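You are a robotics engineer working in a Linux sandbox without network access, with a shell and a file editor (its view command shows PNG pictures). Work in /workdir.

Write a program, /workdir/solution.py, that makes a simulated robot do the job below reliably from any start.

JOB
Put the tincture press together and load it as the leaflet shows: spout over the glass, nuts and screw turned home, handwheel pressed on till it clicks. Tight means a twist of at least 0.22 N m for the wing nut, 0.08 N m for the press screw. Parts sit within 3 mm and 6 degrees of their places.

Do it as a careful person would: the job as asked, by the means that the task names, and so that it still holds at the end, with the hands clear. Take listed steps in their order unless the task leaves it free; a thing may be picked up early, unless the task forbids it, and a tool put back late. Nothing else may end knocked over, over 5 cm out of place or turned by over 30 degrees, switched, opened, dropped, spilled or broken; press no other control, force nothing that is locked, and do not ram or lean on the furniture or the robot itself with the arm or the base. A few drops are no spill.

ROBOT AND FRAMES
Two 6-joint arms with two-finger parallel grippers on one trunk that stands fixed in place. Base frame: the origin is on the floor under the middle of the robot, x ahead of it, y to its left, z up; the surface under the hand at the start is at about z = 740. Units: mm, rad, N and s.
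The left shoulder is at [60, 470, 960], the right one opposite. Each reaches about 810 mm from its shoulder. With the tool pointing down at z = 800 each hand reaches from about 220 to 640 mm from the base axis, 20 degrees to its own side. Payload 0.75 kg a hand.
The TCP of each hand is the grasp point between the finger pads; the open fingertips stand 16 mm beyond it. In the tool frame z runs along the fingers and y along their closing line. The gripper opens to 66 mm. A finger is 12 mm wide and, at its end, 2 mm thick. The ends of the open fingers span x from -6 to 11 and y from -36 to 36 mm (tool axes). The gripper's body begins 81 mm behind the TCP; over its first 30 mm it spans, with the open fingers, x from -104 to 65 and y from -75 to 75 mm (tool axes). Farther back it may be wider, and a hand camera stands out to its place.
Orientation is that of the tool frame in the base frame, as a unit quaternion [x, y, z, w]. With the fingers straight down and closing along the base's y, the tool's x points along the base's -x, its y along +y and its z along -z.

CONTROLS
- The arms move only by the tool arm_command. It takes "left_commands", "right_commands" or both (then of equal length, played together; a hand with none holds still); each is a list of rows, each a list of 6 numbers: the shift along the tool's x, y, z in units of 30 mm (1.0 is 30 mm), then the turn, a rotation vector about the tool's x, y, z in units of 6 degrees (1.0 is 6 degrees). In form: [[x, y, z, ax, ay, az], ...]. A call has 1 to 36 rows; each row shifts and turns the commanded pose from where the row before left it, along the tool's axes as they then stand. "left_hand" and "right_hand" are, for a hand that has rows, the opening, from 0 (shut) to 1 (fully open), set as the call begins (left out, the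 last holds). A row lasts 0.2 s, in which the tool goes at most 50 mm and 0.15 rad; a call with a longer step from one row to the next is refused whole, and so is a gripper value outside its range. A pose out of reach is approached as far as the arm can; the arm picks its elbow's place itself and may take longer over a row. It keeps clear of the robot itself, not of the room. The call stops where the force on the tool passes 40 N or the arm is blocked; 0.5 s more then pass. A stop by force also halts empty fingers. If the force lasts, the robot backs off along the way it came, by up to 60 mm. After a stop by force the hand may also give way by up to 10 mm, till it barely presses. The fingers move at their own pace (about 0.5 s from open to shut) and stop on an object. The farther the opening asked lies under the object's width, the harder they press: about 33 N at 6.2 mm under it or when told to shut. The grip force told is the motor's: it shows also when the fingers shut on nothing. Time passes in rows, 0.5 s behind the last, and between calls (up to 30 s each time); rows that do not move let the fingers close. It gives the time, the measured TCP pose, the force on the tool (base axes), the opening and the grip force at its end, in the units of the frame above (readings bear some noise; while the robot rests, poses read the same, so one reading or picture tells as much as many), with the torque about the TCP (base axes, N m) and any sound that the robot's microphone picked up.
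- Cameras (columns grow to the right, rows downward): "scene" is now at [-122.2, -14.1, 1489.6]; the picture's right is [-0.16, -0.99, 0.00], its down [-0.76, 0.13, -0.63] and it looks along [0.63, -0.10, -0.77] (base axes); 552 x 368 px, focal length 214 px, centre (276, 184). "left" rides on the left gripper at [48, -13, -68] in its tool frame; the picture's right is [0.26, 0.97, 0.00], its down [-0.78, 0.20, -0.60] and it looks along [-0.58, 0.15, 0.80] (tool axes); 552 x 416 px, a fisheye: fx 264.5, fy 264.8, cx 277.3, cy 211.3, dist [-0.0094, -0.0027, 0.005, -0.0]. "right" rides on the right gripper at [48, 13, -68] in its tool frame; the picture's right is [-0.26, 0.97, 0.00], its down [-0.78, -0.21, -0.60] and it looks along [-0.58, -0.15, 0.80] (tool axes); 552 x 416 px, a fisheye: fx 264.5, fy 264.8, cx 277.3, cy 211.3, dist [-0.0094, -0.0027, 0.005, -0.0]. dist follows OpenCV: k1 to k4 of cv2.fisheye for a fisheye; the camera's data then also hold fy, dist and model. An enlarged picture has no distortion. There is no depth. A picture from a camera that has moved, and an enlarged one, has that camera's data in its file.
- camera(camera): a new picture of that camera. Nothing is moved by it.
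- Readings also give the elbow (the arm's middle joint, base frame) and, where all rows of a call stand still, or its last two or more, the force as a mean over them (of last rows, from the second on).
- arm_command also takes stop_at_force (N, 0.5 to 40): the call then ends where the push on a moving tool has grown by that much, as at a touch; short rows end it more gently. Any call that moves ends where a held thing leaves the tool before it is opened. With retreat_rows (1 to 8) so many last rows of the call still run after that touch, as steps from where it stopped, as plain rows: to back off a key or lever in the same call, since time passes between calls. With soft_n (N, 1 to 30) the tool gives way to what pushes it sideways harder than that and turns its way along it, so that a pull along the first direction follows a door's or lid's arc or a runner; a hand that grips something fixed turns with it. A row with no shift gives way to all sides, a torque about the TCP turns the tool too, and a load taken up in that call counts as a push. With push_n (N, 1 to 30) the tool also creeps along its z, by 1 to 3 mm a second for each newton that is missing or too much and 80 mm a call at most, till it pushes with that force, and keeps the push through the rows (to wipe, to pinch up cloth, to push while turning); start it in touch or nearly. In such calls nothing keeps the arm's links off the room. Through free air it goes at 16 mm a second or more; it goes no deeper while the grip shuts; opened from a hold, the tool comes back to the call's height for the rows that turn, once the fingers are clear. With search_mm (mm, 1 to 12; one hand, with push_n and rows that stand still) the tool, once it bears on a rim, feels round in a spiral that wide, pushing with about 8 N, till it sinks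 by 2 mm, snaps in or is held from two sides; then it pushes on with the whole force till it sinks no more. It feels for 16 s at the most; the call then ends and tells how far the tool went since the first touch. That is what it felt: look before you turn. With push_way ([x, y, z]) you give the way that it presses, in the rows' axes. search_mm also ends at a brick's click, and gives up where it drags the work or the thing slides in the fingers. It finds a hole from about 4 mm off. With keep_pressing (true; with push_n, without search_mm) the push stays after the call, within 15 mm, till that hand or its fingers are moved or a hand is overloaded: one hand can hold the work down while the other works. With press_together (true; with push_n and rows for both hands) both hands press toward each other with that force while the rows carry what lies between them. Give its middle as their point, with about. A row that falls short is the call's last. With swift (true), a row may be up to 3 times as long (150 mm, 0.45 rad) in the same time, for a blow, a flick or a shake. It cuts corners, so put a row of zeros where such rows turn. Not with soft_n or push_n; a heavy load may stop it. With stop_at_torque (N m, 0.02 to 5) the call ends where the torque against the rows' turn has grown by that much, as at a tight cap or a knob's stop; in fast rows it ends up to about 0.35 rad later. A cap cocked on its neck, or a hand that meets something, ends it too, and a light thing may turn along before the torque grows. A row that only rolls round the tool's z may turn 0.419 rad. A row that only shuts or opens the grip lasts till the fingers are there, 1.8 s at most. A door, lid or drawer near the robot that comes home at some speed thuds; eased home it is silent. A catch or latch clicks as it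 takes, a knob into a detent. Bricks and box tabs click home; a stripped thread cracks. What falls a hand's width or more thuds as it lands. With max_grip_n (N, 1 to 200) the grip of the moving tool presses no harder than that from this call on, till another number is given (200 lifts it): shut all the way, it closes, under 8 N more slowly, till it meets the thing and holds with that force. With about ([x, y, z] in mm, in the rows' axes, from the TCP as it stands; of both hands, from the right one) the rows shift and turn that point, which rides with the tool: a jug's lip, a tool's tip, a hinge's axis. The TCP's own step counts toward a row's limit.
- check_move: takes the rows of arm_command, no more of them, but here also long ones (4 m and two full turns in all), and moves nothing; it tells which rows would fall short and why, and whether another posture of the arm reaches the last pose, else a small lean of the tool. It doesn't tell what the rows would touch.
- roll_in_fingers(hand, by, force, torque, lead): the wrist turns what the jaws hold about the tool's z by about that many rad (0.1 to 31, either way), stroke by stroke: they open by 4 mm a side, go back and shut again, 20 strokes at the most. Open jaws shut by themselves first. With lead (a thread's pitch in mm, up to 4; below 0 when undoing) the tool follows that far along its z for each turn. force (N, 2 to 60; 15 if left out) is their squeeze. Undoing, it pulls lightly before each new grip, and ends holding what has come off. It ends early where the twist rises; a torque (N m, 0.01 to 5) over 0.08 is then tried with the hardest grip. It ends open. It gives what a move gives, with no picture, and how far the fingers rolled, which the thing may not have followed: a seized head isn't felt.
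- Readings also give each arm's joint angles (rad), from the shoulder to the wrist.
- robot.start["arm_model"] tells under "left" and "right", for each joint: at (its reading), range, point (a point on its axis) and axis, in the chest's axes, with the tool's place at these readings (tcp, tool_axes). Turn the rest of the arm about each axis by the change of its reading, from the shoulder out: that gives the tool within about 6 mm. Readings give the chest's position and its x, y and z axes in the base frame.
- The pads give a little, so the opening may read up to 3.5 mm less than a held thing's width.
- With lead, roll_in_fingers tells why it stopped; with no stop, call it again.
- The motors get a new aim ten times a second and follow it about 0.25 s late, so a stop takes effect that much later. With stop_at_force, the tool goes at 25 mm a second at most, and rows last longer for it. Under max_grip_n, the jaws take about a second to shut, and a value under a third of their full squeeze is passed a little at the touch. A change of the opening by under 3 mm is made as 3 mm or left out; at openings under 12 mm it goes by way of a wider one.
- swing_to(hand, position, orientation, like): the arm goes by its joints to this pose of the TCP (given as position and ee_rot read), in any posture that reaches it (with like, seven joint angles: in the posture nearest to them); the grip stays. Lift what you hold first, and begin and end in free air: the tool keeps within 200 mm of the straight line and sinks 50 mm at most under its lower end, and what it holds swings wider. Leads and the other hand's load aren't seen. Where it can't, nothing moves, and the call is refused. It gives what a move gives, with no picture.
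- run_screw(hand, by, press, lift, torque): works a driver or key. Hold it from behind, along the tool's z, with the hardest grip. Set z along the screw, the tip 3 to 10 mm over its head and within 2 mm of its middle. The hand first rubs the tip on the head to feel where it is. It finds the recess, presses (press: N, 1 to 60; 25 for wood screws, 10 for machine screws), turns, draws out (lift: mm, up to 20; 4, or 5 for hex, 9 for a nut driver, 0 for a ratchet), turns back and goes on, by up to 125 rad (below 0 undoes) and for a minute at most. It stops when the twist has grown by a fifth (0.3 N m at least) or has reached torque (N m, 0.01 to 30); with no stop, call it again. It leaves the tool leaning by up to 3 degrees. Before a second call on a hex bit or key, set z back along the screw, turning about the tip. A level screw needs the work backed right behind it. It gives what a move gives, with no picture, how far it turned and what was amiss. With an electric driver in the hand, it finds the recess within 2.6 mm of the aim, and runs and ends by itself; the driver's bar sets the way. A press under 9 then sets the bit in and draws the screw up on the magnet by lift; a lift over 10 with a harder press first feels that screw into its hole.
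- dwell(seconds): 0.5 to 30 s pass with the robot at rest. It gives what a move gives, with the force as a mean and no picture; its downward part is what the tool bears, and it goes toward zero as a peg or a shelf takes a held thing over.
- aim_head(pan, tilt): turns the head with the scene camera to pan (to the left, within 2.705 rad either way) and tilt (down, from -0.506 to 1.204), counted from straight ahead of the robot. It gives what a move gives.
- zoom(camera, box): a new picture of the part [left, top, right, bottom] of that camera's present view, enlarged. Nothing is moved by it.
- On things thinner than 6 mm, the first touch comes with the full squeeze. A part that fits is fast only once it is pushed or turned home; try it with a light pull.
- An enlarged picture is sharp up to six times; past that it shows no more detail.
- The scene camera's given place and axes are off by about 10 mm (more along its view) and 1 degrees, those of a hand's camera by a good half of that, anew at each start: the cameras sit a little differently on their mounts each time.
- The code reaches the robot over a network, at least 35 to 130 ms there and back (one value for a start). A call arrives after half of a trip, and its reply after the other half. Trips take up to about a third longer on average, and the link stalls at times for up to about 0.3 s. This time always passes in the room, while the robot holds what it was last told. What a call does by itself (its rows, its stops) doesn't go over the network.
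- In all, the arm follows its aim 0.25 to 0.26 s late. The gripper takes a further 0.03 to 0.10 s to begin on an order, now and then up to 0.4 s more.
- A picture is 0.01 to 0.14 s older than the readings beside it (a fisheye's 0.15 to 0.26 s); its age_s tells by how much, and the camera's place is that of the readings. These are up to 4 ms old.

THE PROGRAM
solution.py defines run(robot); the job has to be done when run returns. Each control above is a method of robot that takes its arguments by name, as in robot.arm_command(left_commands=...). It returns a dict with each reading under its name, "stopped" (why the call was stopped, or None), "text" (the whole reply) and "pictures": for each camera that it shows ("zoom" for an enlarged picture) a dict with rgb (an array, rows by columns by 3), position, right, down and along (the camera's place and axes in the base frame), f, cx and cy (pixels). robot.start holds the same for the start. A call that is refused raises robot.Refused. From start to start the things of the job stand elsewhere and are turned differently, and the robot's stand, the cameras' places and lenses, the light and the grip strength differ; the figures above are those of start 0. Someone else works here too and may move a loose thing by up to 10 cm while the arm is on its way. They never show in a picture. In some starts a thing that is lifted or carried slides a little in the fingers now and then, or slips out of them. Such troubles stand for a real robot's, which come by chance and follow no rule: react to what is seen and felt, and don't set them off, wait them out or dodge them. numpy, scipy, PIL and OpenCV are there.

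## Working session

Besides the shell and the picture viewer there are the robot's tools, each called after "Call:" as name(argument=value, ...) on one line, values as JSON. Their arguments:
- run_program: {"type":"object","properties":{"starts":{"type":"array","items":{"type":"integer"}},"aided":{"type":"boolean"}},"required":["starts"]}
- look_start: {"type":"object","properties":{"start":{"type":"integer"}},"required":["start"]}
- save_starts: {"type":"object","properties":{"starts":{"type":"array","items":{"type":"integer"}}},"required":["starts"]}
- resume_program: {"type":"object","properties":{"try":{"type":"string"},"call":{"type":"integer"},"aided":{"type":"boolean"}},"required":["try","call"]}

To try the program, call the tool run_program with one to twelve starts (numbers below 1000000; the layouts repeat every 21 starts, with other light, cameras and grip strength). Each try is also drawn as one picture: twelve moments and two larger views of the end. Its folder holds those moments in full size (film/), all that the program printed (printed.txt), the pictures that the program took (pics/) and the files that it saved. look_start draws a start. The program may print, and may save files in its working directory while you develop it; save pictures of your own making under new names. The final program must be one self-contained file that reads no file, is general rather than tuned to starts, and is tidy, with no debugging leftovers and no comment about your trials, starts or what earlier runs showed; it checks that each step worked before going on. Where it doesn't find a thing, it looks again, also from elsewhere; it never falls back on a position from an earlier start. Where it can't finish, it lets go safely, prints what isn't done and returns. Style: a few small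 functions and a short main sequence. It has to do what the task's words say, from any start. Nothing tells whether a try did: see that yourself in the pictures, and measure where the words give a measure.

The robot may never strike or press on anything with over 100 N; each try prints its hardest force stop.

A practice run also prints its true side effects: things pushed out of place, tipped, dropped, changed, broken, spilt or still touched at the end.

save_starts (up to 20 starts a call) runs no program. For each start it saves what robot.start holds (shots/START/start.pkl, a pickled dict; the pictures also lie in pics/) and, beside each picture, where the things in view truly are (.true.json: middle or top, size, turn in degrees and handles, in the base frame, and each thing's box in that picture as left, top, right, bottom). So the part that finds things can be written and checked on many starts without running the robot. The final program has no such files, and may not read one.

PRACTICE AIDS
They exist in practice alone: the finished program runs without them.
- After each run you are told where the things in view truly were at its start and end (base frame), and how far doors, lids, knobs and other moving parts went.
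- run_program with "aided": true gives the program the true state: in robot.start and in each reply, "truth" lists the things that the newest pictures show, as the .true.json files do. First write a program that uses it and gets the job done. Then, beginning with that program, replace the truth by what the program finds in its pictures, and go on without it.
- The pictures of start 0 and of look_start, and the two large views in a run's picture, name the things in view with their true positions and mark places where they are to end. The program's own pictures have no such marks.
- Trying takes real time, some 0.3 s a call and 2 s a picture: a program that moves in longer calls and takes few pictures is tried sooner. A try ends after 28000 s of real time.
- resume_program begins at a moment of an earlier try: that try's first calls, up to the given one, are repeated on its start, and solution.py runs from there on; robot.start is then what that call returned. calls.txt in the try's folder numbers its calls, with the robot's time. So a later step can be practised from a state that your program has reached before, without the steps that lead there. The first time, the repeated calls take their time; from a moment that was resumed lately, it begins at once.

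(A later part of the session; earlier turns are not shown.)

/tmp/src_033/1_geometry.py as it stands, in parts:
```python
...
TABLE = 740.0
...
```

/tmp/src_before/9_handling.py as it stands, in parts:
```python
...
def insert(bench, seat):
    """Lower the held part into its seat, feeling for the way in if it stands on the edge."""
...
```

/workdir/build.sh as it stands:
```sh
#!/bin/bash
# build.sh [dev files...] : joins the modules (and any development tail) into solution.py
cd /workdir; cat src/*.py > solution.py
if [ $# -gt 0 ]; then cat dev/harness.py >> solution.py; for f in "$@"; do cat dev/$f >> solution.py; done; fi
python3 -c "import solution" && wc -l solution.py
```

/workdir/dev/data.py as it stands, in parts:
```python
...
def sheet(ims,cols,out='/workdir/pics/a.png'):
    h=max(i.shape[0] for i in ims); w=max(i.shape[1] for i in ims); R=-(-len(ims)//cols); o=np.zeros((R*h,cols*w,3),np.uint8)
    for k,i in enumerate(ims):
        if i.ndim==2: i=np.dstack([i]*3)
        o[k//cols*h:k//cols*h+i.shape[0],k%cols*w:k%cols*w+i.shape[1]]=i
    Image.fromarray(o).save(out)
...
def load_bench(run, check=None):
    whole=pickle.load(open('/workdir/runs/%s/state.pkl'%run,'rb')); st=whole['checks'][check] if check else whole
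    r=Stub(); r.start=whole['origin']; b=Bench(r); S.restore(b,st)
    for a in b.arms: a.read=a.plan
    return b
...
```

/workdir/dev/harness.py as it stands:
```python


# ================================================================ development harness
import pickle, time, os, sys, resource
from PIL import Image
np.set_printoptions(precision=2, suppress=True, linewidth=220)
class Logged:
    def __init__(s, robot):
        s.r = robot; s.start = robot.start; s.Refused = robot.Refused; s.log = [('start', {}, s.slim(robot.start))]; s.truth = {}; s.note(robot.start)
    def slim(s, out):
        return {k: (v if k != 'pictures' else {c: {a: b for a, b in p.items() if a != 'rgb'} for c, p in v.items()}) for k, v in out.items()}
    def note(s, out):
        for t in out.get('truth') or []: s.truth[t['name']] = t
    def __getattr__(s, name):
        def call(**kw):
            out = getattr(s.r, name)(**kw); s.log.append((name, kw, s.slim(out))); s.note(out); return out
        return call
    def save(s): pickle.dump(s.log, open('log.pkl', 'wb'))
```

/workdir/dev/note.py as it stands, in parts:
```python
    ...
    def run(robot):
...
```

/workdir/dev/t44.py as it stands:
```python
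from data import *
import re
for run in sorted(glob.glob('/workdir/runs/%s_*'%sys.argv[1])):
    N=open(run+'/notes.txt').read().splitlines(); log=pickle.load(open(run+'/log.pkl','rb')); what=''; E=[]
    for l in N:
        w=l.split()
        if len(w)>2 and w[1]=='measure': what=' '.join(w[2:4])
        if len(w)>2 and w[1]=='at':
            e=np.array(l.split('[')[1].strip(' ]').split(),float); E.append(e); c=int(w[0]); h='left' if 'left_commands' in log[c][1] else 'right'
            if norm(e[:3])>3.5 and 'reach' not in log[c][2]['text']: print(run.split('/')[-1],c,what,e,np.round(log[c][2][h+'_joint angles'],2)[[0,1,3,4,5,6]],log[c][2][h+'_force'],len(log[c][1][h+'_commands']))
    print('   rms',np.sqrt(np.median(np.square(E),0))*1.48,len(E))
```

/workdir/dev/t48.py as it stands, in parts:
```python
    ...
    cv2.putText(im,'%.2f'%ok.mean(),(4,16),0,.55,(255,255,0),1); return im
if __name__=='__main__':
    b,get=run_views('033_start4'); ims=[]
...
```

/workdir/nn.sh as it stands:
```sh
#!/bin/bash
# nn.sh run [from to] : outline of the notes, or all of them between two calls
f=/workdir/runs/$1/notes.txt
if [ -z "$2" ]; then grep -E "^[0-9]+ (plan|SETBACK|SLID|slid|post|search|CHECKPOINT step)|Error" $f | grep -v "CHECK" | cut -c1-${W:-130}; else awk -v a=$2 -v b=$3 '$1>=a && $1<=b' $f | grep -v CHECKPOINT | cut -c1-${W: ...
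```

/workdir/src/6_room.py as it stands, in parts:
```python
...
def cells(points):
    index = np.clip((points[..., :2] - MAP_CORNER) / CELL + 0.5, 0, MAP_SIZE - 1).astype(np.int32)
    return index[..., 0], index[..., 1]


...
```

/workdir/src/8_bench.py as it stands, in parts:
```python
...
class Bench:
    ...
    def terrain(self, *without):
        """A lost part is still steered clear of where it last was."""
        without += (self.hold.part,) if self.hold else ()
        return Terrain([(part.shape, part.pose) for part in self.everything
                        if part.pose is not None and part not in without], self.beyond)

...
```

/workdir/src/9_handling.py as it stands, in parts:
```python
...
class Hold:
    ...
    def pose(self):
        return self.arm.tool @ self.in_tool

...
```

```bash
cd /workdir && cat > dev/names.py <<'E'
import dis, builtins, sys, types
sys.path.insert(0,'/workdir'); import solution
def walk(c):
    for i in dis.get_instructions(c):
        if i.opname=='LOAD_GLOBAL' and not hasattr(solution,i.argval) and not hasattr(builtins,i.argval) and i.argval!='LOG': print('undefined',i.argval,'in',c.co_name)
    for k in c.co_consts:
        if isinstance(k,types.CodeType): walk(k)
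walk(compile(open('/workdir/solution.py').read(),'s','exec'))
E
python3 dev/names.py; echo 'python3 dev/names.py' >> build.sh
```

```text
(no output)
```

Call:
run_program(starts=[21,22,23,24,25,26,27,28,30,34])

```text
start 21: the program ran to its end; ended at 1117 s after 464 calls; force stops 0; side effects: none; picture: runs/035_start21/film.png
truly, at the start (base frame, mm): tincture press base middle [608.0, -79.0, 844.0], turned 93.0 degrees; dram glass middle [322.0, 360.0, 762.0], turned 3.0 degrees; spouted drip pan middle [405.0, 95.0, 749.0], turned 114.0 degrees; grooved drain disc middle [266.0, 125.0, 745.0], turned -76.0 degrees; perforated sleeve middle [325.0, 261.0, 772.0], turned -2.0 degrees; muslin herb bundle middle [412.0, 358.0, 760.0], turned -26.0 degrees; black press plate middle [373.0, -337.0, 757.0], turned -75.0 degrees; green crossbar middle [332.0, -155.0, 751.0], turned 94.0 degrees; wing nut middle [377.0, -9.0, 748.0], turned -178.0 degrees; wing nut middle [438.0, -98.0, 748.0], turned -107.0 degrees; press screw middle [468.0, -268.0, 803.0], turned -73.0 degrees; red handwheel middle [234.0, -338.0, 750.0], turned -23.0 degrees; press screw holder middle [468.0, -268.0, 760.0], turned -73.0 degrees
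truly, at the end (base frame, mm): tincture press base middle [360.0, -70.0, 844.0], turned 180.0 degrees; dram glass middle [360.0, -11.0, 770.0], turned 123.0 degrees; spouted drip pan middle [361.0, -78.0, 805.0], turned 174.0 degrees; grooved drain disc middle [360.0, -95.0, 805.0], turned 44.0 degrees; perforated sleeve middle [361.0, -94.0, 832.0], turned 135.0 degrees; muslin herb bundle middle [359.0, -92.0, 830.0], turned 138.0 degrees; black press plate middle [360.0, -95.0, 867.0], turned 105.0 degrees; green crossbar middle [512.0, 231.0, 751.0], turned 100.0 degrees; wing nut middle [330.0, 73.0, 751.0], turned 163.0 degrees; wing nut middle [386.0, -230.0, 751.0], turned 48.0 degrees; press screw middle [468.0, -268.0, 803.0], turned -73.0 degrees; red handwheel middle [234.0, -338.0, 750.0], turned -23.0 degrees; press screw holder middle [468.0, -268.0, 760.0], turned -73.0 degrees
<run_path>.Setback: no hand can take the crossbar there
real 1416 9 setbacks 347 MB

start 22: the program ran to its end; ended at 1907 s after 746 calls; force stops 0; side effects: none; picture: runs/035_start22/film.png
truly, at the start (base frame, mm): tincture press base middle [414.0, 46.0, 844.0], turned 14.0 degrees; dram glass middle [250.0, 37.0, 762.0], turned 69.0 degrees; spouted drip pan middle [472.0, 264.0, 749.0], turned 76.0 degrees; grooved drain disc middle [254.0, 373.0, 745.0], turned 108.0 degrees; perforated sleeve middle [469.0, 432.0, 772.0], turned -27.0 degrees; muslin herb bundle middle [236.0, 159.0, 760.0], turned -46.0 degrees; black press plate middle [233.0, -46.0, 757.0], turned 90.0 degrees; green crossbar middle [416.0, -110.0, 751.0], turned -3.0 degrees; wing nut middle [422.0, -377.0, 748.0], turned -97.0 degrees; wing nut middle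 [356.0, -332.0, 748.0], turned -26.0 degrees; press screw middle [441.0, -221.0, 803.0], turned -105.0 degrees; red handwheel middle [263.0, -190.0, 750.0], turned 160.0 degrees; press screw holder middle [441.0, -221.0, 760.0], turned -105.0 degrees; tincture press leaflet middle [693.0, 343.0, 873.0], turned -90.0 degrees
truly, at the end (base frame, mm): tincture press base middle [318.0, 20.0, 844.0], turned 13.0 degrees; dram glass middle [331.0, -37.0, 770.0], turned 52.0 degrees; spouted drip pan middle [316.0, 28.0, 805.0], turned 12.0 degrees; grooved drain disc middle [312.0, 46.0, 805.0], turned 90.0 degrees; perforated sleeve middle [312.0, 47.0, 832.0], turned 37.0 degrees; black press plate middle [313.0, 47.0, 867.0], turned -88.0 degrees; green crossbar middle [311.0, 45.0, 926.0], turned 13.0 degrees; wing nut middle [239.0, 29.0, 942.0], turned -72.0 degrees; wing nut middle [385.0, 62.0, 942.0], turned 94.0 degrees; press screw middle [311.0, 45.0, 934.0], turned -1.0 degrees; red handwheel middle [311.0, 45.0, 990.0], turned 88.0 degrees; press screw holder middle [439.0, -220.0, 760.0], turned -105.0 degrees
real 2010 1 setbacks 748 MB

start 23: the program ran to its end; ended at 2128 s after 811 calls; force stops 0; side effects: none; picture: runs/035_start23/film.png
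truly, at the start (base frame, mm): tincture press base middle [590.0, 25.0, 844.0], turned 105.0 degrees; dram glass middle [354.0, 24.0, 762.0], turned 57.0 degrees; spouted drip pan middle [617.0, 290.0, 749.0], turned -11.0 degrees; grooved drain disc middle [340.0, 332.0, 745.0], turned 64.0 degrees; perforated sleeve middle [432.0, 286.0, 772.0], turned -83.0 degrees; muslin herb bundle middle [395.0, 426.0, 760.0], turned -117.0 degrees; black press plate middle [405.0, 191.0, 757.0], turned -80.0 degrees; green crossbar middle [390.0, -330.0, 751.0], turned -150.0 degrees; wing nut middle [293.0, -157.0, 748.0], turned -3.0 degrees; wing nut middle [347.0, -123.0, 748.0], turned -81.0 degrees; press screw middle [596.0, -152.0, 803.0], turned -124.0 degrees; red handwheel middle [435.0, -216.0, 750.0], turned 68.0 degrees; press screw holder middle [596.0, -153.0, 760.0], turned -124.0 degrees
truly, at the end (base frame, mm): tincture press base middle [563.0, 3.0, 844.0], turned 95.0 degrees; dram glass middle [307.0, 131.0, 762.0], turned 166.0 degrees; spouted drip pan middle [617.0, 290.0, 749.0], turned -11.0 degrees; grooved drain disc middle [340.0, 332.0, 745.0], turned 64.0 degrees; perforated sleeve middle [432.0, 286.0, 772.0], turned -83.0 degrees; muslin herb bundle middle [395.0, 426.0, 760.0], turned -117.0 degrees; black press plate middle [405.0, 191.0, 757.0], turned -80.0 degrees; green crossbar middle [334.0, -11.0, 751.0], turned -109.0 degrees; wing nut middle [412.0, 111.0, 751.0], turned 115.0 degrees; wing nut middle [488.0, -353.0, 751.0], turned -132.0 degrees; press screw middle [596.0, -152.0, 803.0], turned -124.0 degrees; red handwheel middle [364.0, -348.0, 750.0], turned -63.0 degrees
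<run_path>.Setback: the base does not come within reach
real 2111 6 setbacks 391 MB

start 24: the program ran to its end; ended at 2024 s after 805 calls; force stops 0; side effects: none; picture: runs/035_start24/film.png
truly, at the start (base frame, mm): tincture press base middle [475.0, 36.0, 844.0], turned 133.0 degrees; dram glass middle [247.0, 43.0, 762.0], turned -98.0 degrees; spouted drip pan middle [429.0, 298.0, 749.0], turned -68.0 degrees; grooved drain disc middle [269.0, 328.0, 745.0], turned 70.0 degrees; perforated sleeve middle [299.0, 442.0, 772.0], turned 163.0 degrees; muslin herb bundle middle [247.0, 203.0, 760.0], turned -180.0 degrees; black press plate middle [468.0, -311.0, 757.0], turned 82.0 degrees; green crossbar middle [289.0, -197.0, 751.0], turned 55.0 degrees; wing nut middle [194.0, -68.0, 748.0], turned -166.0 degrees; wing nut middle [258.0, -23.0, 748.0], turned 40.0 degrees; press screw middle [418.0, -181.0, 803.0], turned -105.0 degrees; red handwheel middle [509.0, -179.0, 750.0], turned 115.0 degrees; press screw holder middle [418.0, -181.0, 760.0], turned -105.0 degrees
truly, at the end (base frame, mm): tincture press base middle [325.0, 51.0, 844.0], turned 60.0 degrees; dram glass middle [375.0, 23.0, 770.0], turned 39.0 degrees; spouted drip pan middle [317.0, 55.0, 805.0], turned 60.0 degrees; grooved drain disc middle [301.0, 64.0, 805.0], turned 160.0 degrees; perforated sleeve middle [302.0, 65.0, 832.0], turned -44.0 degrees; black press plate middle [302.0, 65.0, 867.0], turned 158.0 degrees; green crossbar middle [302.0, 64.0, 926.0], turned -120.0 degrees; wing nut middle [340.0, 129.0, 942.0], turned 126.0 degrees; wing nut middle [265.0, -1.0, 942.0], turned -24.0 degrees; press screw middle [302.0, 64.0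, 934.0], turned 15.0 degrees; red handwheel middle [302.0, 64.0, 990.0], turned 105.0 degrees; tincture press leaflet middle [635.0, 446.0, 873.0], turned -91.0 degrees
real 2177 2 setbacks 675 MB

start 25: the program ran to its end; ended at 1042 s after 454 calls; force stops 0; side effects: none; picture: runs/035_start25/film.png
truly, at the start (base frame, mm): tincture press base middle [501.0, 42.0, 844.0], turned -81.0 degrees; dram glass middle [278.0, 266.0, 762.0], turned -155.0 degrees; spouted drip pan middle [492.0, 327.0, 749.0], turned -69.0 degrees; grooved drain disc middle [246.0, 131.0, 745.0], turned -15.0 degrees; perforated sleeve middle [262.0, 450.0, 772.0], turned 111.0 degrees; muslin herb bundle middle [457.0, 522.0, 760.0], turned 6.0 degrees; black press plate middle [333.0, -250.0, 757.0], turned -150.0 degrees; green crossbar middle [328.0, 85.0, 751.0], turned -97.0 degrees; wing nut middle [230.0, 16.0, 748.0], turned -93.0 degrees; wing nut middle [582.0, -121.0, 748.0], turned 70.0 degrees; press screw middle [481.0, -136.0, 803.0], turned -89.0 degrees; red handwheel middle [315.0, -153.0, 750.0], turned 15.0 degrees; press screw holder middle [481.0, -136.0, 760.0], turned -89.0 degrees
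truly, at the end (base frame, mm): tincture press base middle [349.0, 105.0, 844.0], turned -161.0 degrees; dram glass middle [330.0, 159.0, 770.0], turned 0.0 degrees; spouted drip pan middle [352.0, 97.0, 805.0], turned -162.0 degrees; perforated sleeve middle [358.0, 81.0, 832.0], turned 10.0 degrees; black press plate middle [358.0, 82.0, 867.0], turned 4.0 degrees; green crossbar middle [357.0, 80.0, 926.0], turned -161.0 degrees; wing nut middle [267.0, -45.0, 751.0], turned -27.0 degrees; wing nut middle [333.0, -29.0, 751.0], turned -58.0 degrees; press screw middle [481.0, -136.0, 803.0], turned -89.0 degrees; red handwheel middle [315.0, -153.0, 750.0], turned 15.0 degrees; press screw holder middle [481.0, -136.0, 760.0], turned -89.0 degrees
<run_path>.Setback: no hand can take the wing nut there
real 1388 7 setbacks 661 MB

start 26: the program ran to its end; ended at 1374 s after 528 calls; force stops 0; side effects: press nut1 on the floor; picture: runs/035_start26/film.png
truly, at the start (base frame, mm): tincture press base middle [492.0, -82.0, 844.0], turned -77.0 degrees; dram glass middle [316.0, 395.0, 762.0], turned 29.0 degrees; spouted drip pan middle [337.0, 113.0, 749.0], turned -80.0 degrees; grooved drain disc middle [275.0, 274.0, 745.0], turned 174.0 degrees; perforated sleeve middle [480.0, 206.0, 772.0], turned -7.0 degrees; muslin herb bundle middle [364.0, 242.0, 760.0], turned 175.0 degrees; black press plate middle [286.0, -30.0, 757.0], turned 11.0 degrees; green crossbar middle [323.0, -304.0, 751.0], turned 84.0 degrees; wing nut middle [310.0, -128.0, 748.0], turned 33.0 degrees; wing nut middle [297.0, -501.0, 748.0], turned 45.0 degrees; press screw middle [595.0, -303.0, 803.0], turned -126.0 degrees; red handwheel middle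 [250.0, -351.0, 750.0], turned -93.0 degrees; press screw holder middle [595.0, -303.0, 760.0], turned -126.0 degrees
truly, at the end (base frame, mm): tincture press base middle [335.0, -96.0, 844.0], turned -11.0 degrees; dram glass middle [324.0, -153.0, 770.0], turned 141.0 degrees; spouted drip pan middle [335.0, -88.0, 805.0], turned -11.0 degrees; perforated sleeve middle [339.0, -69.0, 832.0], turned -151.0 degrees; black press plate middle [340.0, -69.0, 867.0], turned -149.0 degrees; green crossbar middle [340.0, -70.0, 926.0], turned 169.0 degrees; wing nut middle [458.0, -345.0, 751.0], turned -168.0 degrees; press screw middle [595.0, -303.0, 803.0], turned -126.0 degrees; red handwheel middle [250.0, -351.0, 750.0], turned -93.0 degrees; tincture press leaflet middle [803.0, 203.0, 873.0], turned -102.0 degrees
<run_path>.Setback: no hand can take the wing nut there
real 1724 7 setbacks 362 MB

start 27: the program ran to its end; ended at 1909 s after 769 calls; force stops 0; side effects: none; picture: runs/035_start27/film.png
truly, at the start (base frame, mm): tincture press base middle [516.0, 40.0, 844.0], turned -93.0 degrees; dram glass middle [267.0, 266.0, 762.0], turned -172.0 degrees; spouted drip pan middle [299.0, 113.0, 749.0], turned -96.0 degrees; grooved drain disc middle [531.0, 258.0, 745.0], turned 154.0 degrees; perforated sleeve middle [465.0, 472.0, 772.0], turned 39.0 degrees; muslin herb bundle middle [244.0, 432.0, 760.0], turned 99.0 degrees; black press plate middle [293.0, -83.0, 757.0], turned 113.0 degrees; green crossbar middle [570.0, -203.0, 751.0], turned 86.0 degrees; wing nut middle [222.0, 205.0, 748.0], turned -31.0 degrees; wing nut middle [205.0, -255.0, 748.0], turned -87.0 degrees; press screw middle [452.0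, -149.0, 803.0], turned -86.0 degrees; red handwheel middle [413.0, -249.0, 750.0], turned 129.0 degrees; press screw holder middle [452.0, -149.0, 760.0], turned -86.0 degrees
truly, at the end (base frame, mm): tincture press base middle [306.0, 91.0, 844.0], turned 174.0 degrees; dram glass middle [313.0, 149.0, 770.0], turned 16.0 degrees; spouted drip pan middle [305.0, 83.0, 805.0], turned 172.0 degrees; grooved drain disc middle [303.0, 65.0, 805.0], turned 12.0 degrees; perforated sleeve middle [304.0, 65.0, 832.0], turned -101.0 degrees; black press plate middle [304.0, 64.0, 867.0], turned -103.0 degrees; green crossbar middle [303.0, 65.0, 926.0], turned -6.0 degrees; wing nut middle [378.0, 57.0, 942.0], turned 29.0 degrees; wing nut middle [229.0, 74.0, 942.0], turned 150.0 degrees; press screw middle [303.0, 65.0, 934.0], turned -126.0 degrees; red handwheel middle [303.0, 65.0, 990.0], turned 54.0 degrees
real 2163 2 setbacks 365 MB

start 28: the program ran to its end; ended at 2458 s after 1002 calls; force stops 0; side effects: none; picture: runs/035_start28/film.png
truly, at the start (base frame, mm): tincture press base middle [535.0, 136.0, 844.0], turned -91.0 degrees; dram glass middle [321.0, 313.0, 762.0], turned -74.0 degrees; spouted drip pan middle [602.0, 427.0, 749.0], turned 101.0 degrees; grooved drain disc middle [314.0, 219.0, 745.0], turned 161.0 degrees; perforated sleeve middle [437.0, 414.0, 772.0], turned 74.0 degrees; muslin herb bundle middle [473.0, 505.0, 760.0], turned 91.0 degrees; black press plate middle [405.0, -101.0, 757.0], turned -179.0 degrees; green crossbar middle [483.0, -35.0, 751.0], turned 1.0 degrees; wing nut middle [331.0, -40.0, 748.0], turned -81.0 degrees; wing nut middle [335.0, 110.0, 748.0], turned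 166.0 degrees; press screw middle [627.0, -110.0, 803.0], turned -88.0 degrees; red handwheel middle [354.0, -239.0, 750.0], turned -32.0 degrees; press screw holder middle [627.0, -111.0, 760.0], turned -88.0 degrees
truly, at the end (base frame, mm): tincture press base middle [390.0, -203.0, 844.0], turned -99.0 degrees; dram glass middle [333.0, -194.0, 770.0], turned 113.0 degrees; spouted drip pan middle [397.0, -203.0, 805.0], turned -99.0 degrees; grooved drain disc middle [414.0, -206.0, 805.0], turned -71.0 degrees; perforated sleeve middle [414.0, -206.0, 832.0], turned 6.0 degrees; black press plate middle [414.0, -206.0, 867.0], turned -157.0 degrees; green crossbar middle [416.0, -207.0, 926.0], turned -99.0 degrees; wing nut middle [404.0, -281.0, 942.0], turned 57.0 degrees; wing nut middle [427.0, -133.0, 942.0], turned -94.0 degrees; press screw middle [416.0, -207.0, 934.0], turned 156.0 degrees; red handwheel middle [416.0, -207.0, 990.0], turned 66.0 degrees
real 2495 2 setbacks 425 MB

start 30: the program ran to its end; ended at 2026 s after 863 calls; force stops 0; side effects: none; picture: runs/035_start30/film.png
truly, at the start (base frame, mm): tincture press base middle [499.0, -51.0, 844.0], turned -75.0 degrees; dram glass middle [280.0, 159.0, 762.0], turned -58.0 degrees; spouted drip pan middle [576.0, 169.0, 749.0], turned -120.0 degrees; grooved drain disc middle [442.0, 123.0, 745.0], turned -77.0 degrees; perforated sleeve middle [541.0, 401.0, 772.0], turned -66.0 degrees; muslin herb bundle middle [334.0, 407.0, 760.0], turned 115.0 degrees; black press plate middle [306.0, 42.0, 757.0], turned 62.0 degrees; green crossbar middle [553.0, -329.0, 751.0], turned -170.0 degrees; wing nut middle [315.0, -153.0, 748.0], turned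 -22.0 degrees; wing nut middle [467.0, -239.0, 748.0], turned 73.0 degrees; press screw middle [554.0, -241.0, 803.0], turned -77.0 degrees; red handwheel middle [409.0, -419.0, 750.0], turned -27.0 degrees; press screw holder middle [554.0, -241.0, 760.0], turned -77.0 degrees
truly, at the end (base frame, mm): tincture press base middle [381.0, -149.0, 844.0], turned -2.0 degrees; dram glass middle [379.0, -207.0, 770.0], turned -59.0 degrees; spouted drip pan middle [382.0, -142.0, 805.0], turned -2.0 degrees; grooved drain disc middle [382.0, -124.0, 805.0], turned -33.0 degrees; perforated sleeve middle [382.0, -123.0, 832.0], turned 21.0 degrees; muslin herb bundle middle [382.0, -125.0, 830.0], turned -158.0 degrees; black press plate middle [381.0, -123.0, 867.0], turned -15.0 degrees; green crossbar middle [382.0, -123.0, 926.0], turned 178.0 degrees; wing nut middle [457.0, -126.0, 942.0], turned 63.0 degrees; wing nut middle [307.0, -120.0, 942.0], turned 4.0 degrees; press screw middle [382.0, -123.0, 934.0], turned -122.0 degrees; red handwheel middle [382.0, -123.0, 990.0], turned 59.0 degrees
real 2200 4 setbacks 334 MB

start 34: the program ran to its end; ended at 2884 s after 1120 calls; force stops 0; side effects: none; picture: runs/035_start34/film.png
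truly, at the start (base frame, mm): tincture press base middle [483.0, 137.0, 844.0], turned -100.0 degrees; dram glass middle [469.0, 499.0, 762.0], turned -10.0 degrees; spouted drip pan middle [612.0, 413.0, 749.0], turned -40.0 degrees; grooved drain disc middle [328.0, 273.0, 745.0], turned -14.0 degrees; perforated sleeve middle [401.0, 398.0, 772.0], turned -161.0 degrees; muslin herb bundle middle [445.0, 303.0, 760.0], turned -157.0 degrees; black press plate middle [419.0, -231.0, 757.0], turned -18.0 degrees; green crossbar middle [645.0, 116.0, 751.0], turned -91.0 degrees; wing nut middle [388.0, -33.0, 748.0], turned -151.0 degrees; wing nut middle [529.0, -9.0, 748.0], turned -17.0 degrees; press screw middle [567.0, -89.0, 803.0], turned -72.0 degrees; red handwheel middle [452.0, -117.0, 750.0], turned -119.0 degrees; press screw holder middle [567.0, -89.0, 760.0], turned -72.0 degrees
truly, at the end (base frame, mm): tincture press base middle [379.0, -178.0, 844.0], turned -92.0 degrees; dram glass middle [321.0, -177.0, 770.0], turned -115.0 degrees; spouted drip pan middle [387.0, -179.0, 805.0], turned -91.0 degrees; grooved drain disc middle [405.0, -179.0, 805.0], turned 77.0 degrees; perforated sleeve middle [405.0, -179.0, 832.0], turned 107.0 degrees; black press plate middle [406.0, -178.0, 867.0], turned 103.0 degrees; green crossbar middle [405.0, -178.0, 926.0], turned -92.0 degrees; wing nut middle [408.0, -104.0, 942.0], turned -100.0 degrees; wing nut middle [403.0, -254.0, 942.0], turned 62.0 degrees; press screw middle [405.0, -178.0, 934.0], turned -92.0 degrees; red handwheel middle [405.0, -178.0, 990.0], turned 89.0 degrees
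real 2724 4 setbacks 654 MB
```

```bash
cd /workdir && for s in 21 23 25 26; do echo == $s; W=125 ./nn.sh 035_start$s | grep -v "^[0-9]* slide" | tail -n 22; done
```

```text
== 21
126 plan crossbar left [ 333.1 -163.9] goal [516. 230. 740.] cost 12+10+0 tilt 0.69
138 SETBACK the crossbar is not in the hand as it should be
152 plan crossbar right [ 352.8 -185. ]  [296.  24. 740.] cost 0+0+25 tilt 0.01
170 plan crossbar left [296.5  23.8] goal [514. 230. 740.] cost 0+0+0 tilt 0.00
191 plan wing nut left [379.7 -20. ] goal [332.   74.  741.7] cost 15+16+0 tilt 0.70
209 plan wing nut right [ 450.1 -101.2] goal [ 386. -232.  740.] cost 8+10+0 tilt 0.70
236 post 13.7
265 slid 317.0 of 315.0 13.7 [13.6 11.7 -3. ] [15.1 -5.5  1. ] None
270 SLID [ -0.9 -16.8   2.2  -0.1  -0.3   9.3] [-9.2] margin 58.0
287 plan glass left [323.1 360.5] goal [362.2 -10.8 748. ] cost 3+6+0 tilt 0.01
310 plan pan left [413.9 138.2] goal [362.1 -95.3 796.8] cost 7+10+0 tilt 0.60
342 plan disc left [267.9 124.7] goal [362.1 -95.3 800.3] cost 7+30+0 tilt 0.60
366 plan sleeve left [327.2 261.4] goal [361.5 -94.8 800.6] cost 6+15+0 tilt 0.48
390 plan bundle left [413.9 358. ] goal [362.4 -96.2 851.5] cost 7+18+0 tilt 0.60
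414 plan plate right [ 376.  -338.1] goal [361.8 -95.  850.9] cost 1+0+0 tilt 0.00
440 search [ 3.   1.4 -0.5] [2.7 3.3 2.3] : [2.8, -3.4, -14.3]
446 SETBACK no hand can take the crossbar there
451 SETBACK no hand can take the crossbar there
456 SETBACK no hand can take the crossbar there
458 SETBACK no hand can take the crossbar there
460 SETBACK no hand can take the crossbar there
462 SETBACK no hand can take the crossbar there
== 23
704 slid 0.0 of 261.0 13.8 [-4.  -4.7  1.3] [-1.2 -0.2 -1.1] None
710 SLID [248.6 -33.7   0.8  -0.   -0.1  37.8] [160.6] margin 220.0
710 SETBACK the base does not come within reach
722 post 13.8
723 slid 0.0 of 262.0 13.8 [0.2 0.1 5.6] [-1.1 -0.6 -0.2] None
729 SLID [247.7 -32.7  -0.9   0.2   0.2  37.6] [160.3] margin 220.0
737 post 13.6
738 slid 0.0 of 261.0 13.6 [-1.8 -1.6  4.4] [ 0.4  2.3 -1.2] None
744 SLID [247.7 -33.6  -0.1   0.1   0.2  37.7] [160.4] margin 220.0
754 post 13.8
755 slid 0.0 of 261.0 13.8 [-1.7 -3.2  4.3] [-1.   1.2 -2.3] None
761 SLID [246.8 -34.   -0.1   0.1   0.3  37.7] [159.9] margin 220.0
771 post 13.8
772 slid 0.0 of 260.0 13.8 [-1.9 -2.3  1.6] [-1.6 -0.1 -0.6] None
778 SLID [247.9 -32.6  -0.4   0.2   0.2  37.8] [160.4] margin 220.0
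786 post 13.8
787 slid 0.0 of 261.0 13.8 [-3.  -3.4  1.5] [-0.6  0.7 -2.8] None
793 SLID [247.9 -33.3  -0.2   0.1   0.1  37.6] [160.4] margin 220.0
802 post 13.8
803 slid 0.0 of 261.0 13.8 [-3.8 -4.4  3.4] [-0.6 -0.6 -1.9] None
809 SLID [247.7 -33.2  -0.3   0.2   0.1  37.7] [160.4] margin 220.0
809 SETBACK the base does not come within reach
== 25
92 plan crossbar left [328.6  83.6] goal [424. 422. 740.] cost 0+0+0 tilt 0.00
109 plan wing nut left [241.7  16.1]  [273.3   5.3 748.5] cost 3+3+44 tilt 0.15
127 plan wing nut left [273.9   6.2] goal [286. -62. 740.] cost 10+9+0 tilt 0.85
135 SETBACK the wing nut has slid in the hand
157 post 13.7
184 slid 273.0 of 274.0 13.7 [15.5 -7.  -6.9] [33.1 14.2  1.9] None
189 SLID [-4.   0.4  1.1  0.  -0.3  4. ] [-22.5] margin 26.0
204 plan glass left [278.4 265.6] goal [330.8 160.9 748. ] cost 2+5+0 tilt 0.01
226 plan pan left [508.2 335.6] goal [358.6  80.6 797.3] cost 4+5+0 tilt 0.00
253 plan disc left [373.1 267.4] goal [359.3  81.3 801.7] cost 0+16+0 tilt 0.00
276 plan sleeve left [260.9 449.8] goal [359.5  80.9 800.9] cost 2+1+0 tilt 0.00
302 plan bundle left [453.8 524.3] goal [359.8  80.8 852.5] cost 0+0+0 tilt 0.01
328 plan plate right [ 330.6 -249.2] goal [358.5  81.8 850.5] cost 7+10+0 tilt 0.60
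355 plan crossbar left [423.7 422.7] goal [358.7  81.3 915.7] cost 0+0+0 tilt 0.01
383 plan wing nut right [ 571.3 -116.7]  [ 437.4 -217.   748.5] cost 20+38+107 tilt 0.50
409 plan wing nut right [ 438.2 -215.9]  [332.  -32.  741.7] cost 23+15+45 tilt 0.70
427 SETBACK no hand can take the wing nut there
432 SETBACK no hand can take the wing nut there
437 SETBACK no hand can take the wing nut there
442 SETBACK no hand can take the wing nut there
447 SETBACK no hand can take the wing nut there
452 SETBACK no hand can take the wing nut there
== 26
150 SLID [ 1.5  2.7 -0.9 -0.  -0.  -3.5] [-14.3] margin 18.0
165 plan glass left [308.  399.6]  [278.  54. 740.] cost 3+2+34 tilt 0.20
183 plan glass right [277.9  48.7] goal [ 324.6 -148.9  748. ] cost 3+5+0 tilt 0.00
206 plan pan left [351.1 120. ] goal [340.3 -67.  796. ] cost 0+8+0 tilt 0.00
210 SETBACK the pan is not where it was
225 plan pan left [391.4  71.2] goal [340.3 -67.  796. ] cost 13+8+0 tilt 0.20
260 plan disc left [269.4 277.4] goal [339.5 -66.2 800.3] cost 8+16+0 tilt 0.60
288 plan sleeve left [475.8 211.8] goal [338.9 -65.7 800.3] cost 3+11+0 tilt 0.25
319 plan bundle left [358.2 246.8] goal [339.  -66.9 851.5] cost 5+9+0 tilt 0.40
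350 plan plate right [ 426.9 -277.7] goal [338.2 -66.4 849.9] cost 0+0+0 tilt 0.00
376 plan crossbar right [ 326.9 -300.5] goal [339.4 -67.  914.2] cost 2+0+0 tilt 0.00
393 search [ 0.3 -2.2  1.7] [-2.4 -3.4 -3.9] : [0.8, -2.5, -34.0]
399 plan wing nut right [ 296.3 -491. ]  [ 313.5 -467.3  748.5] cost 3+2+70 tilt 0.20
418 plan wing nut right [ 310.5 -464. ]  [ 418. -488.  740.] cost 8+10+26 tilt 0.70
425 SETBACK the wing nut is not in the hand as it should be
465 plan wing nut left [194.7 325.9] goal [265.  -52.9 938.9] cost 14+6+0 tilt 0.40
468 SETBACK the wing nut is not where it was
506 plan wing nut left [695.6 280. ] goal [265.  -52.9 938.9] cost 141+8+0 tilt 0.60
515 SETBACK the wing nut is not where it was
522 SETBACK no hand can take the wing nut there
524 SETBACK no hand can take the wing nut there
526 SETBACK no hand can take the wing nut there
```

```bash
cd /workdir && for s in 22 24 27 28 30 34; do echo == $s; grep -E "SETBACK" runs/035_start$s/notes.txt | sed 's/SETBACK //' | cut -c1-110; done; sed -i "s/e=np.array(l.split('\[')\[1\].strip(' \]').split(),float)/e=np.array(l.split('[')[1].split(']')[0].split(),float)/" dev/t44.py; cd dev; python3 t44.py 035 | cut -c1-140
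```

```text
== 22
393 the wing nut has slid in the hand
== 24
166 the wing nut has slid in the hand
329 the sleeve is not in the hand as it should be
== 27
118 the wing nut is not in the hand as it should be
620 the wing nut has slipped between the fingers
== 28
346 the base does not come within reach
571 the bundle is not where it was
== 30
98 the wing nut is not in the hand as it should be
550 the wing nut has slipped between the fingers
581 the wing nut has slipped between the fingers
615 the wing nut has slipped between the fingers
== 34
170 the wing nut has slid in the hand
587 the left arm was stopped: stopped in row 9 (left hand): the held thing left the tool; the commanded pose i
605 the bundle is not where it was
722 the left arm was stopped: stopped in row 4 (left hand): the held thing left the tool; the commanded pose i
   rms [1.18 0.74 0.74 0.15 0.15 0.15] 15
   rms [1.04 0.74 1.04 0.15 0.15 0.15] 21
035_start23 237 base right [-3.3 -0.7 -3.  -0.1 -0.5 -0.4] [ 0.56  0.8   1.07  0.57  0.8  -0.98] [-0.8, -0.6, 1.5] 7
035_start23 367 base right [ 3.1 -1.5 -0.9 -0.1 -0.  -0.1] [0.54 0.77 1.12 0.64 0.87 1.96] [2.1, 0.0, 3.8] 7
035_start23 395 base right [ 3.  -2.5 -0.5  0.4  0.4 -0.3] [0.54 0.77 1.13 0.65 0.88 1.95] [2.0, 1.4, 2.3] 7
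035_start23 420 base right [ 2.5 -1.4  2.2 -0.1  0.2 -0.1] [0.54 0.77 1.13 0.65 0.86 1.96] [1.9, 0.8, 2.9] 7
035_start23 654 base right [-1.5  1.4 -3.2 -0.  -0.1 -0.1] [ 0.79  0.79  1.02 -0.38  0.95  0.86] [1.3, 0.4, 2.6] 7
   rms [1.48 1.18 1.33 0.15 0.15 0.15] 45
   rms [0.74 0.59 0.44 0.15 0.15 0.3 ] 23
   rms [0.89 1.33 0.52 0.23 0.15 0.3 ] 14
   rms [1.04 0.59 0.59 0.44 0.3  0.3 ] 13
   rms [0.74 0.74 1.04 0.15 0.15 0.15] 23
035_start28 484 disc right [ 1.4  2.4  2.2 -0.5  0.3 -0. ] [ 1.07  0.96  1.05  0.03  1.21 -1.05] [-2.3, -4.4, 3.2] 5
035_start28 881 press screw [-1.4 -3.6  3.   0.2 -0.  -0.3] [0.41 0.92 1.03 0.82 0.73 1.99] [-3.8, -2.2, 2.5] 6
035_start28 906 press screw [-0.6  0.8 -4.   0.1 -0.6 -0.1] [ 0.61  0.32  1.34  0.03  1.53 -0.52] [0.8, -0.3, 2.5] 6
   rms [0.89 1.04 1.18 0.15 0.3  0.15] 35
   rms [0.89 0.74 0.89 0.15 0.15 0.3 ] 25
035_start34 127 press screw [ 1.3 -2.8 -3.2 -0.   0.3 -0.1] [ 0.73  0.85  0.98 -0.25  0.92 -2.68] [1.5, 1.3, 3.1] 6
035_start34 466 pan right [ 1.5 -3.1  2.2  0.5  0.4 -0.2] [ 1.02  0.93  1.09 -0.07  1.11  1.24] [-5.3, -8.8, 2.4] 5
035_start34 643 bundle right [-0.5 -3.3 -1.2  0.3  0.2 -0.2] [ 1.14  0.84  1.18 -0.06  1.07 -2.7 ] [-0.3, 1.4, 1.6] 5
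   rms [1.04 1.04 0.96 0.15 0.15 0.15] 38
```

```bash
cd /workdir && W=140 ./nn.sh 035_start23 | sed -n 1,45p | cut -c1-150; W=140 ./nn.sh 035_start23 795 809
```

```text
71 slide 385+11 right [-269.5   62.2] [399.2   8.2] turn -79 short [26.2] holder [ 30.5  36.6  45.4  97.8 111.6]
71 plan glass left [359.8  18.8] goal [316. 128. 740.] cost 0+0+0 tilt 0.01
91 plan wing nut right [ 360.8 -126.3]  [319.3 -38.1 748.5] cost 1+0+44 tilt 0.00
109 plan wing nut right [325.9 -37.4] goal [ 360.  -222.   741.7] cost 10+12+0 tilt 0.70
135 post 13.6
144 slid 22.0 of 277.0 13.8 [-1.9  0.   2. ] [0. 0. 0.] stopped in row 8 (right hand): the arm was blocked; the commanded pose is now the me
150 SLID [165.9 -83.5   0.3   0.1  -0.   69.6] [167.4] margin 234.0
150 slide 373+7 left [-251.6 -136.6] [377.5 -41.5] turn 79 short [13.5] holder [23.4 16.1 34.1 56.1 92.6]
157 post 13.8
166 slid 13.0 of 286.0 13.8 [ 4.4 -3.7  1. ] [0. 0. 0.] stopped in row 8 (left hand): the arm was blocked; the commanded pose is now the mea
172 SLID [-191.4  -72.6    0.4    0.1   -0.1  -73.2] [152.8] margin 216.0
172 slide 422+10 right [-203.1 -191.1] [ 419.6 -207.1] turn -39 short [-34.9] holder [ 29.4 -30.  -19.8   3.4  16. ]
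172 plan crossbar right [ 390.5 -334.4] goal [316. -26. 740.] cost 1+0+0 tilt 0.00
190 plan wing nut right [ 359.5 -217.4] goal [ 488. -360.  740.] cost 0+0+0 tilt 0.00
209 plan handwheel right [ 436.8 -221.8] goal [ 364. -354.  740.] cost 0+2+0 tilt 0.01
238 post 13.6
241 slid 19.0 of 279.0 13.8 [17.6 15.5 -6. ] [2.8 5.7 3.8] None
246 SLID [251.6 -32.9   0.7   0.1   0.1  33.4] [160.] margin 220.0
246 slide 357+9 right [-188.8 -180.7] [ 419.5 -207.1] turn -33 short [-35.] holder [ 17.9 -29.7 -15.4   4.7  16.3]
252 post 13.8
253 slid 0.0 of 261.0 13.8 [-4.8 -3.6  0.4] [-0.7  0.5  0.4] None
258 SLID [251.9 -34.2   0.3  -0.    0.1  33.3] [160.7] margin 220.0
258 slide 369+9 right [-189.7 -180.6] [ 419.6 -207.2] turn -33 short [-34.8] holder [ 17.8 -30.3 -15.8   4.3  15.8]
264 post 13.8
265 slid 0.0 of 262.0 13.8 [4.4 1.9 3.5] [-0.5  0.6 -0.7] None
270 SLID [251.  -32.3  -0.    0.1   0.2  33.4] [159.9] margin 220.0
270 slide 378+10 right [-188.2 -180.2] [ 419.5 -207. ] turn -33 short [-35.] holder [ 17.5 -29.3 -15.1   4.9  16.4]
276 post 13.8
277 slid 0.0 of 261.0 13.8 [3.2 1.2 4.3] [ 0.  -1.   1.2] None
283 SLID [251.7 -32.7  -0.1   0.1   0.   33. ] [159.2] margin 220.0
283 SETBACK the base does not come within reach
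285 slide 383+9 right [-207.7 -161.4] [ 403.6 -192.1] turn -38 short [-32.4] holder [ 18.6 -25.8  -3.7  17.7  29.2]
285 plan crossbar right [317.3 -27. ] goal [338. -16. 740.] cost 0+0+0 tilt 0.00
305 plan wing nut right [ 296.  -149.1]  [404.2 -92.2 748.5] cost 0+0+45 tilt 0.00
325 plan wing nut left [403.7 -87.1] goal [418.  106.  741.7] cost 13+12+0 tilt 0.70
354 post 13.8
355 slid 0.0 of 263.0 13.8 [ 0.3 -1.5  3.3] [-0.5  1.3 -2.2] None
360 SLID [248.6 -33.9   0.9   0.    0.1  37.8] [159.9] margin 220.0
360 slide 354+9 right [-207.7 -160. ] [ 403.7 -192.2] turn -38 short [-32.4] holder [ 17.2 -26.   -4.   17.4  28.9]
368 post 13.8
369 slid 0.0 of 262.0 13.8 [ 1.7 -0.7  5.3] [-0.1  1.6  2.2] None
374 SLID [252.  -34.3   1.4  -0.3  -0.2  38.1] [160.5] margin 222.0
374 slide 356+9 right [-210.7 -162.1] [ 403.9 -192.5] turn -38 short [-32.3] holder [ 19.2 -25.4  -5.1  16.6  28.2]
381 post 13.6
382 slid 0.0 of 266.0 13.6 [3.1 0.1 6.3] [-0.2  0.3 -0.4] None
796 measure base right 0.78 [-0.3 -0.1 -1.3 -0.2 -0.1  0.1] 
800 measure base right 0.78 [ 0.3 -0.3  0.   0.  -0.   0.1] 
801 at [ 0.   1.1 -0.5 -0.3 -0.3 -0.2] [1.3 0.6 2.8]
802 post 13.8
802 pull 0.0 off 0.0 [-0.6 -0.6 -1.9] [-3.8 -4.4  3.4]
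803 track 0.85 [ 0.9 -0.8 -1.  -0.  -0.1  0.1] 16.0 -3.0
803 slid 0.0 of 261.0 13.8 [-3.8 -4.4  3.4] [-0.6 -0.6 -1.9] None
809 measure base left 0.88 [-0.1  0.6 -0.3  0.2  0.1 -0. ] 
809 measure base left 0.88 [-0.  0. -0.  0.  0.  0.] 
809 SLID [247.7 -33.2  -0.3   0.2   0.1  37.7] [160.4] margin 220.0
809 SETBACK the base does not come within reach
```

```bash
cd /workdir/dev && cat > top.py <<'E'
# top.py run[:checkpoint] ... : the bench from above
from data import *
def top(b,label=''):
    t=b.terrain(); h=t.levels[...,0]-TABLE
    im=np.dstack([np.full(h.shape,235)]*3).astype(np.uint8); im[b.beyond>20]=(215,215,235); im[t.unknown>TABLE]=(235,200,200); im[b.inside<0]=(150,150,150)
    c=cv2.applyColorMap(np.uint8(np.clip(h*1.2+20,0,255)),cv2.COLORMAP_JET)[...,::-1]; im[h>0]=c[h>0]
    im=np.ascontiguousarray(im[::-1,::-1][20:-50,60:-60])
    for p in b.everything:
        if p.pose is not None:
            i,j=cells(p.pose[:3,3]); cv2.putText(im,p.shape.name.split()[-1][:5]+'?'*p.lost,(int(839-j-60)+8,int(419-i-20)),0,.4,(0,0,0),1)
    cv2.putText(im,label,(4,14),0,.5,(0,0,0),1); return im
if __name__=='__main__': sheet([top(load_bench(*a.split(':')),a) for a in sys.argv[1:]],2)
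E
rm -f ../pics/a.png; python3 top.py 035_start21 035_start23 035_start25 035_start26
```

```text
Traceback (most recent call last):
  File "/workdir/dev/top.py", line 12, in <module>
    if __name__=='__main__': sheet([top(load_bench(*a.split(':')),a) for a in sys.argv[1:]],2)
                                    ~~~^^^^^^^^^^^^^^^^^^^^^^^^^^^^^
  File "/workdir/dev/top.py", line 10, in top
    i,j=cells(p.pose[:3,3]); cv2.putText(im,p.shape.name.split()[-1][:5]+'?'*p.lost,(int(839-j-60)+8,int(419-i-20)),0,.4,(0,0,0),1)
                                                                         ~~~^~~~~~~
TypeError: can't multiply sequence by non-int of type 'numpy.bool'
```

View /workdir/pics/a.png

```text
The path /workdir/pics/a.png does not exist. Please provide a valid path.
```

```bash
cd /workdir/dev && sed -i "s/'?'\*p.lost/'?'*bool(p.lost)/" top.py && python3 top.py 035_start21 035_start23 035_start25 035_start26
```

```text
(no output)
```

View /workdir/pics/a.png

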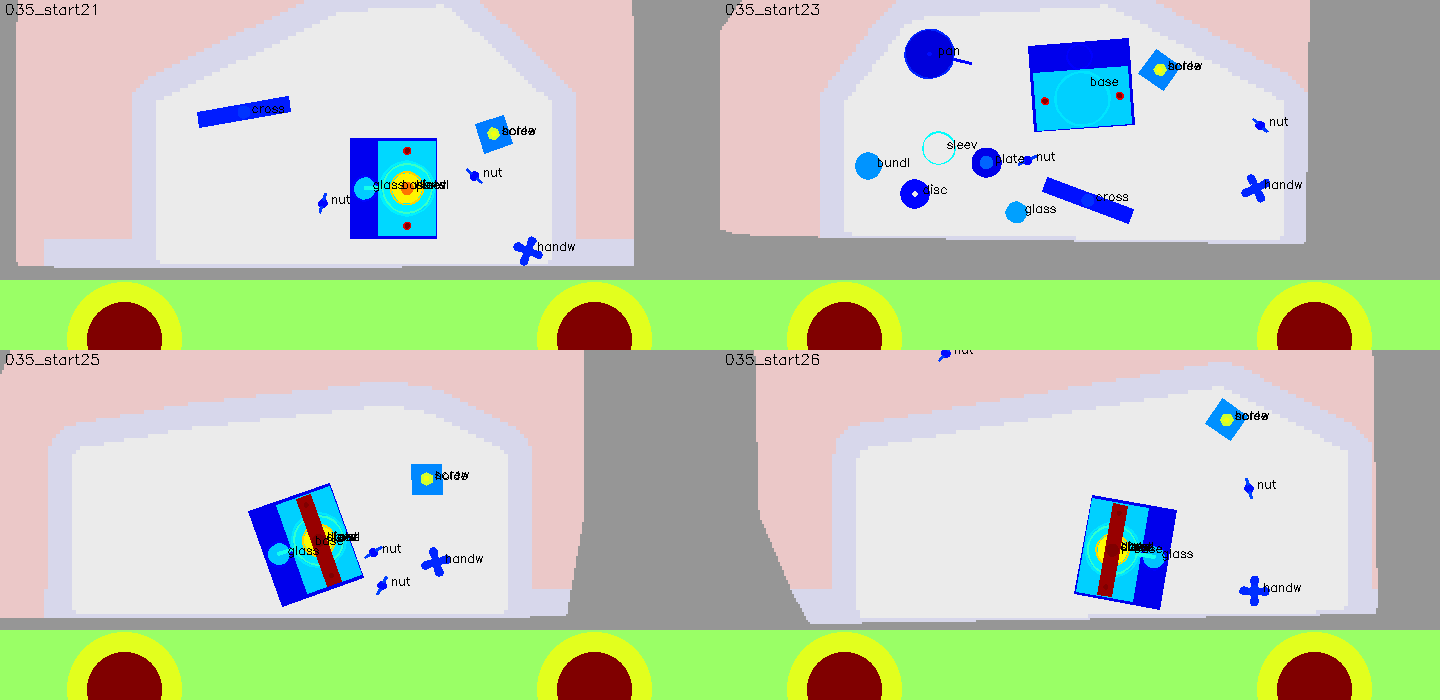

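```bash
cd /workdir && for a in "26 418 432" "27 110 122" "30 91 100" "22 384 396" "24 158 168" "25 127 137" "34 162 172"; do set -- $a; echo == $1; W=120 ./nn.sh 035_start$1 $2 $3 | grep -v "SITS"; done
```

```text
== 26
418 measure wing nut right 0.80 [  3.6   0.9  -2.2  -1.4   0.9 -18.4] [77.8 35.1 34.8 30.1 30.1]
418 plan wing nut right [ 310.5 -464. ]  [ 418. -488.  740.] cost 8+10+26 tilt 0.70
420 measure wing nut right 0.72 [ -0.1  -2.4  -0.8   0.2  -1.  -13.1] 
422 measure wing nut right 0.75 [ -0.    0.7  -0.2   0.2   0.1 -14.9] 
423 at [ 0.8 -0.1 -0.7  0.3  0.3 -0.2] [-6.3 -0.9  6.7]
425 SETBACK the wing nut is not in the hand as it should be
432 measure wing nut right 0.00 [ -0.   -7.9  11.  -60.3 -81.8 -81.8] [0. 0. 0. 0. 0.]
== 27
112 measure wing nut left 0.83 [ -1.5   0.8   0.2   0.2  -0.2 -17.3] 
115 measure wing nut left 0.88 [ -0.3   0.3   0.    0.2   0.1 -17.7] 
116 at [-0.2  0.5 -0.1 -0.2  0.1  0.2] [-3.1  6.1  3. ]
118 SETBACK the wing nut is not in the hand as it should be
== 30
92 measure wing nut right 0.80 [ -0.2   0.1   0.6   0.1   0.3 -18.4] 
95 measure wing nut right 0.78 [ -0.   -0.1   0.   -0.1   0.3 -18.5] 
96 at [-0.1  0.3  0.3 -0.1 -0.1  0.1] [-0.5 -2.3  2.3]
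98 SETBACK the wing nut is not in the hand as it should be
== 22
385 measure wing nut right 0.83 [ 0.1 -0.6  1.3  0.2 -0.3 17.7] 
389 measure wing nut right 0.75 [-0.3 -0.7 -0.4  0.2  0.6 17.3] 
390 at [-0.8  0.5  0.1 -0.   0.  -0. ] [-3.9 -2.4  7.8]
393 hand wing nut 0.75 gap 37.7 [  0.    2.6   0.3  14.1  -0.5 -11.3]
393 SETBACK the wing nut has slid in the hand
395 hand wing nut 0.77 gap 37.7 [ -0.    2.6   0.3  14.3  -0.2 -11.4]
== 24
160 measure wing nut right 0.93 [-1.1 -3.2 -1.6 -0.4 -0.1 -0.5] 
162 measure wing nut right 0.87 [-1.   1.2  0.6 -0.4 -0.3 -0.9] 
163 at [-0.2 -2.3 -0.1  0.1  0.3 -0.1] [-3.6 -5.8  2.3]
166 hand wing nut 0.54 gap 10.4 [-1.3 -0.3  4.9 -0.4 21.   0.5]
166 SETBACK the wing nut has slid in the hand
168 hand wing nut 0.60 gap 10.4 [-1.1 -0.3  4.7 -0.6 21.9  0.9]
== 25
127 measure wing nut left 0.90 [ 0.8  1.2  0.8 -0.7  0.1 18.2] [69.2 36.9 32.5 32.2 30.1]
127 plan wing nut left [273.9   6.2] goal [286. -62. 740.] cost 10+9+0 tilt 0.85
129 measure wing nut left 0.71 [-1.2 -1.   2.4 -0.2 -0.5 18. ] 
131 measure wing nut left 0.71 [ 0.4 -0.1 -0.4 -0.1 -0.1 18.1] 
132 at [-0.9  1.7 -0.5 -0.3  0.   0.1] [-4.1  5.5  4.4]
135 hand wing nut 0.76 gap 38.2 [  0.5   2.5   0.1  11.3  -0.1 -11.8]
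135 SETBACK the wing nut has slid in the hand
137 hand wing nut 0.64 gap 38.2 [  0.4   2.5   1.   11.1  -1.  -11.9]
== 34
166 measure wing nut left 0.75 [  0.   -0.2  -0.5   0.2  -0.6 -17.6] 
167 at [ 1.4 -1.8 -1.   0.1  0.1  0.2] [-2.4  7.1  3.5]
170 hand wing nut 0.76 gap 38.4 [ -1.   -2.2  -0.2 -10.1  -0.6   8.1]
170 SETBACK the wing nut has slid in the hand
172 hand wing nut 0.67 gap 38.4 [ -1.2  -2.3  -0.  -10.2  -0.1   8.5]
```

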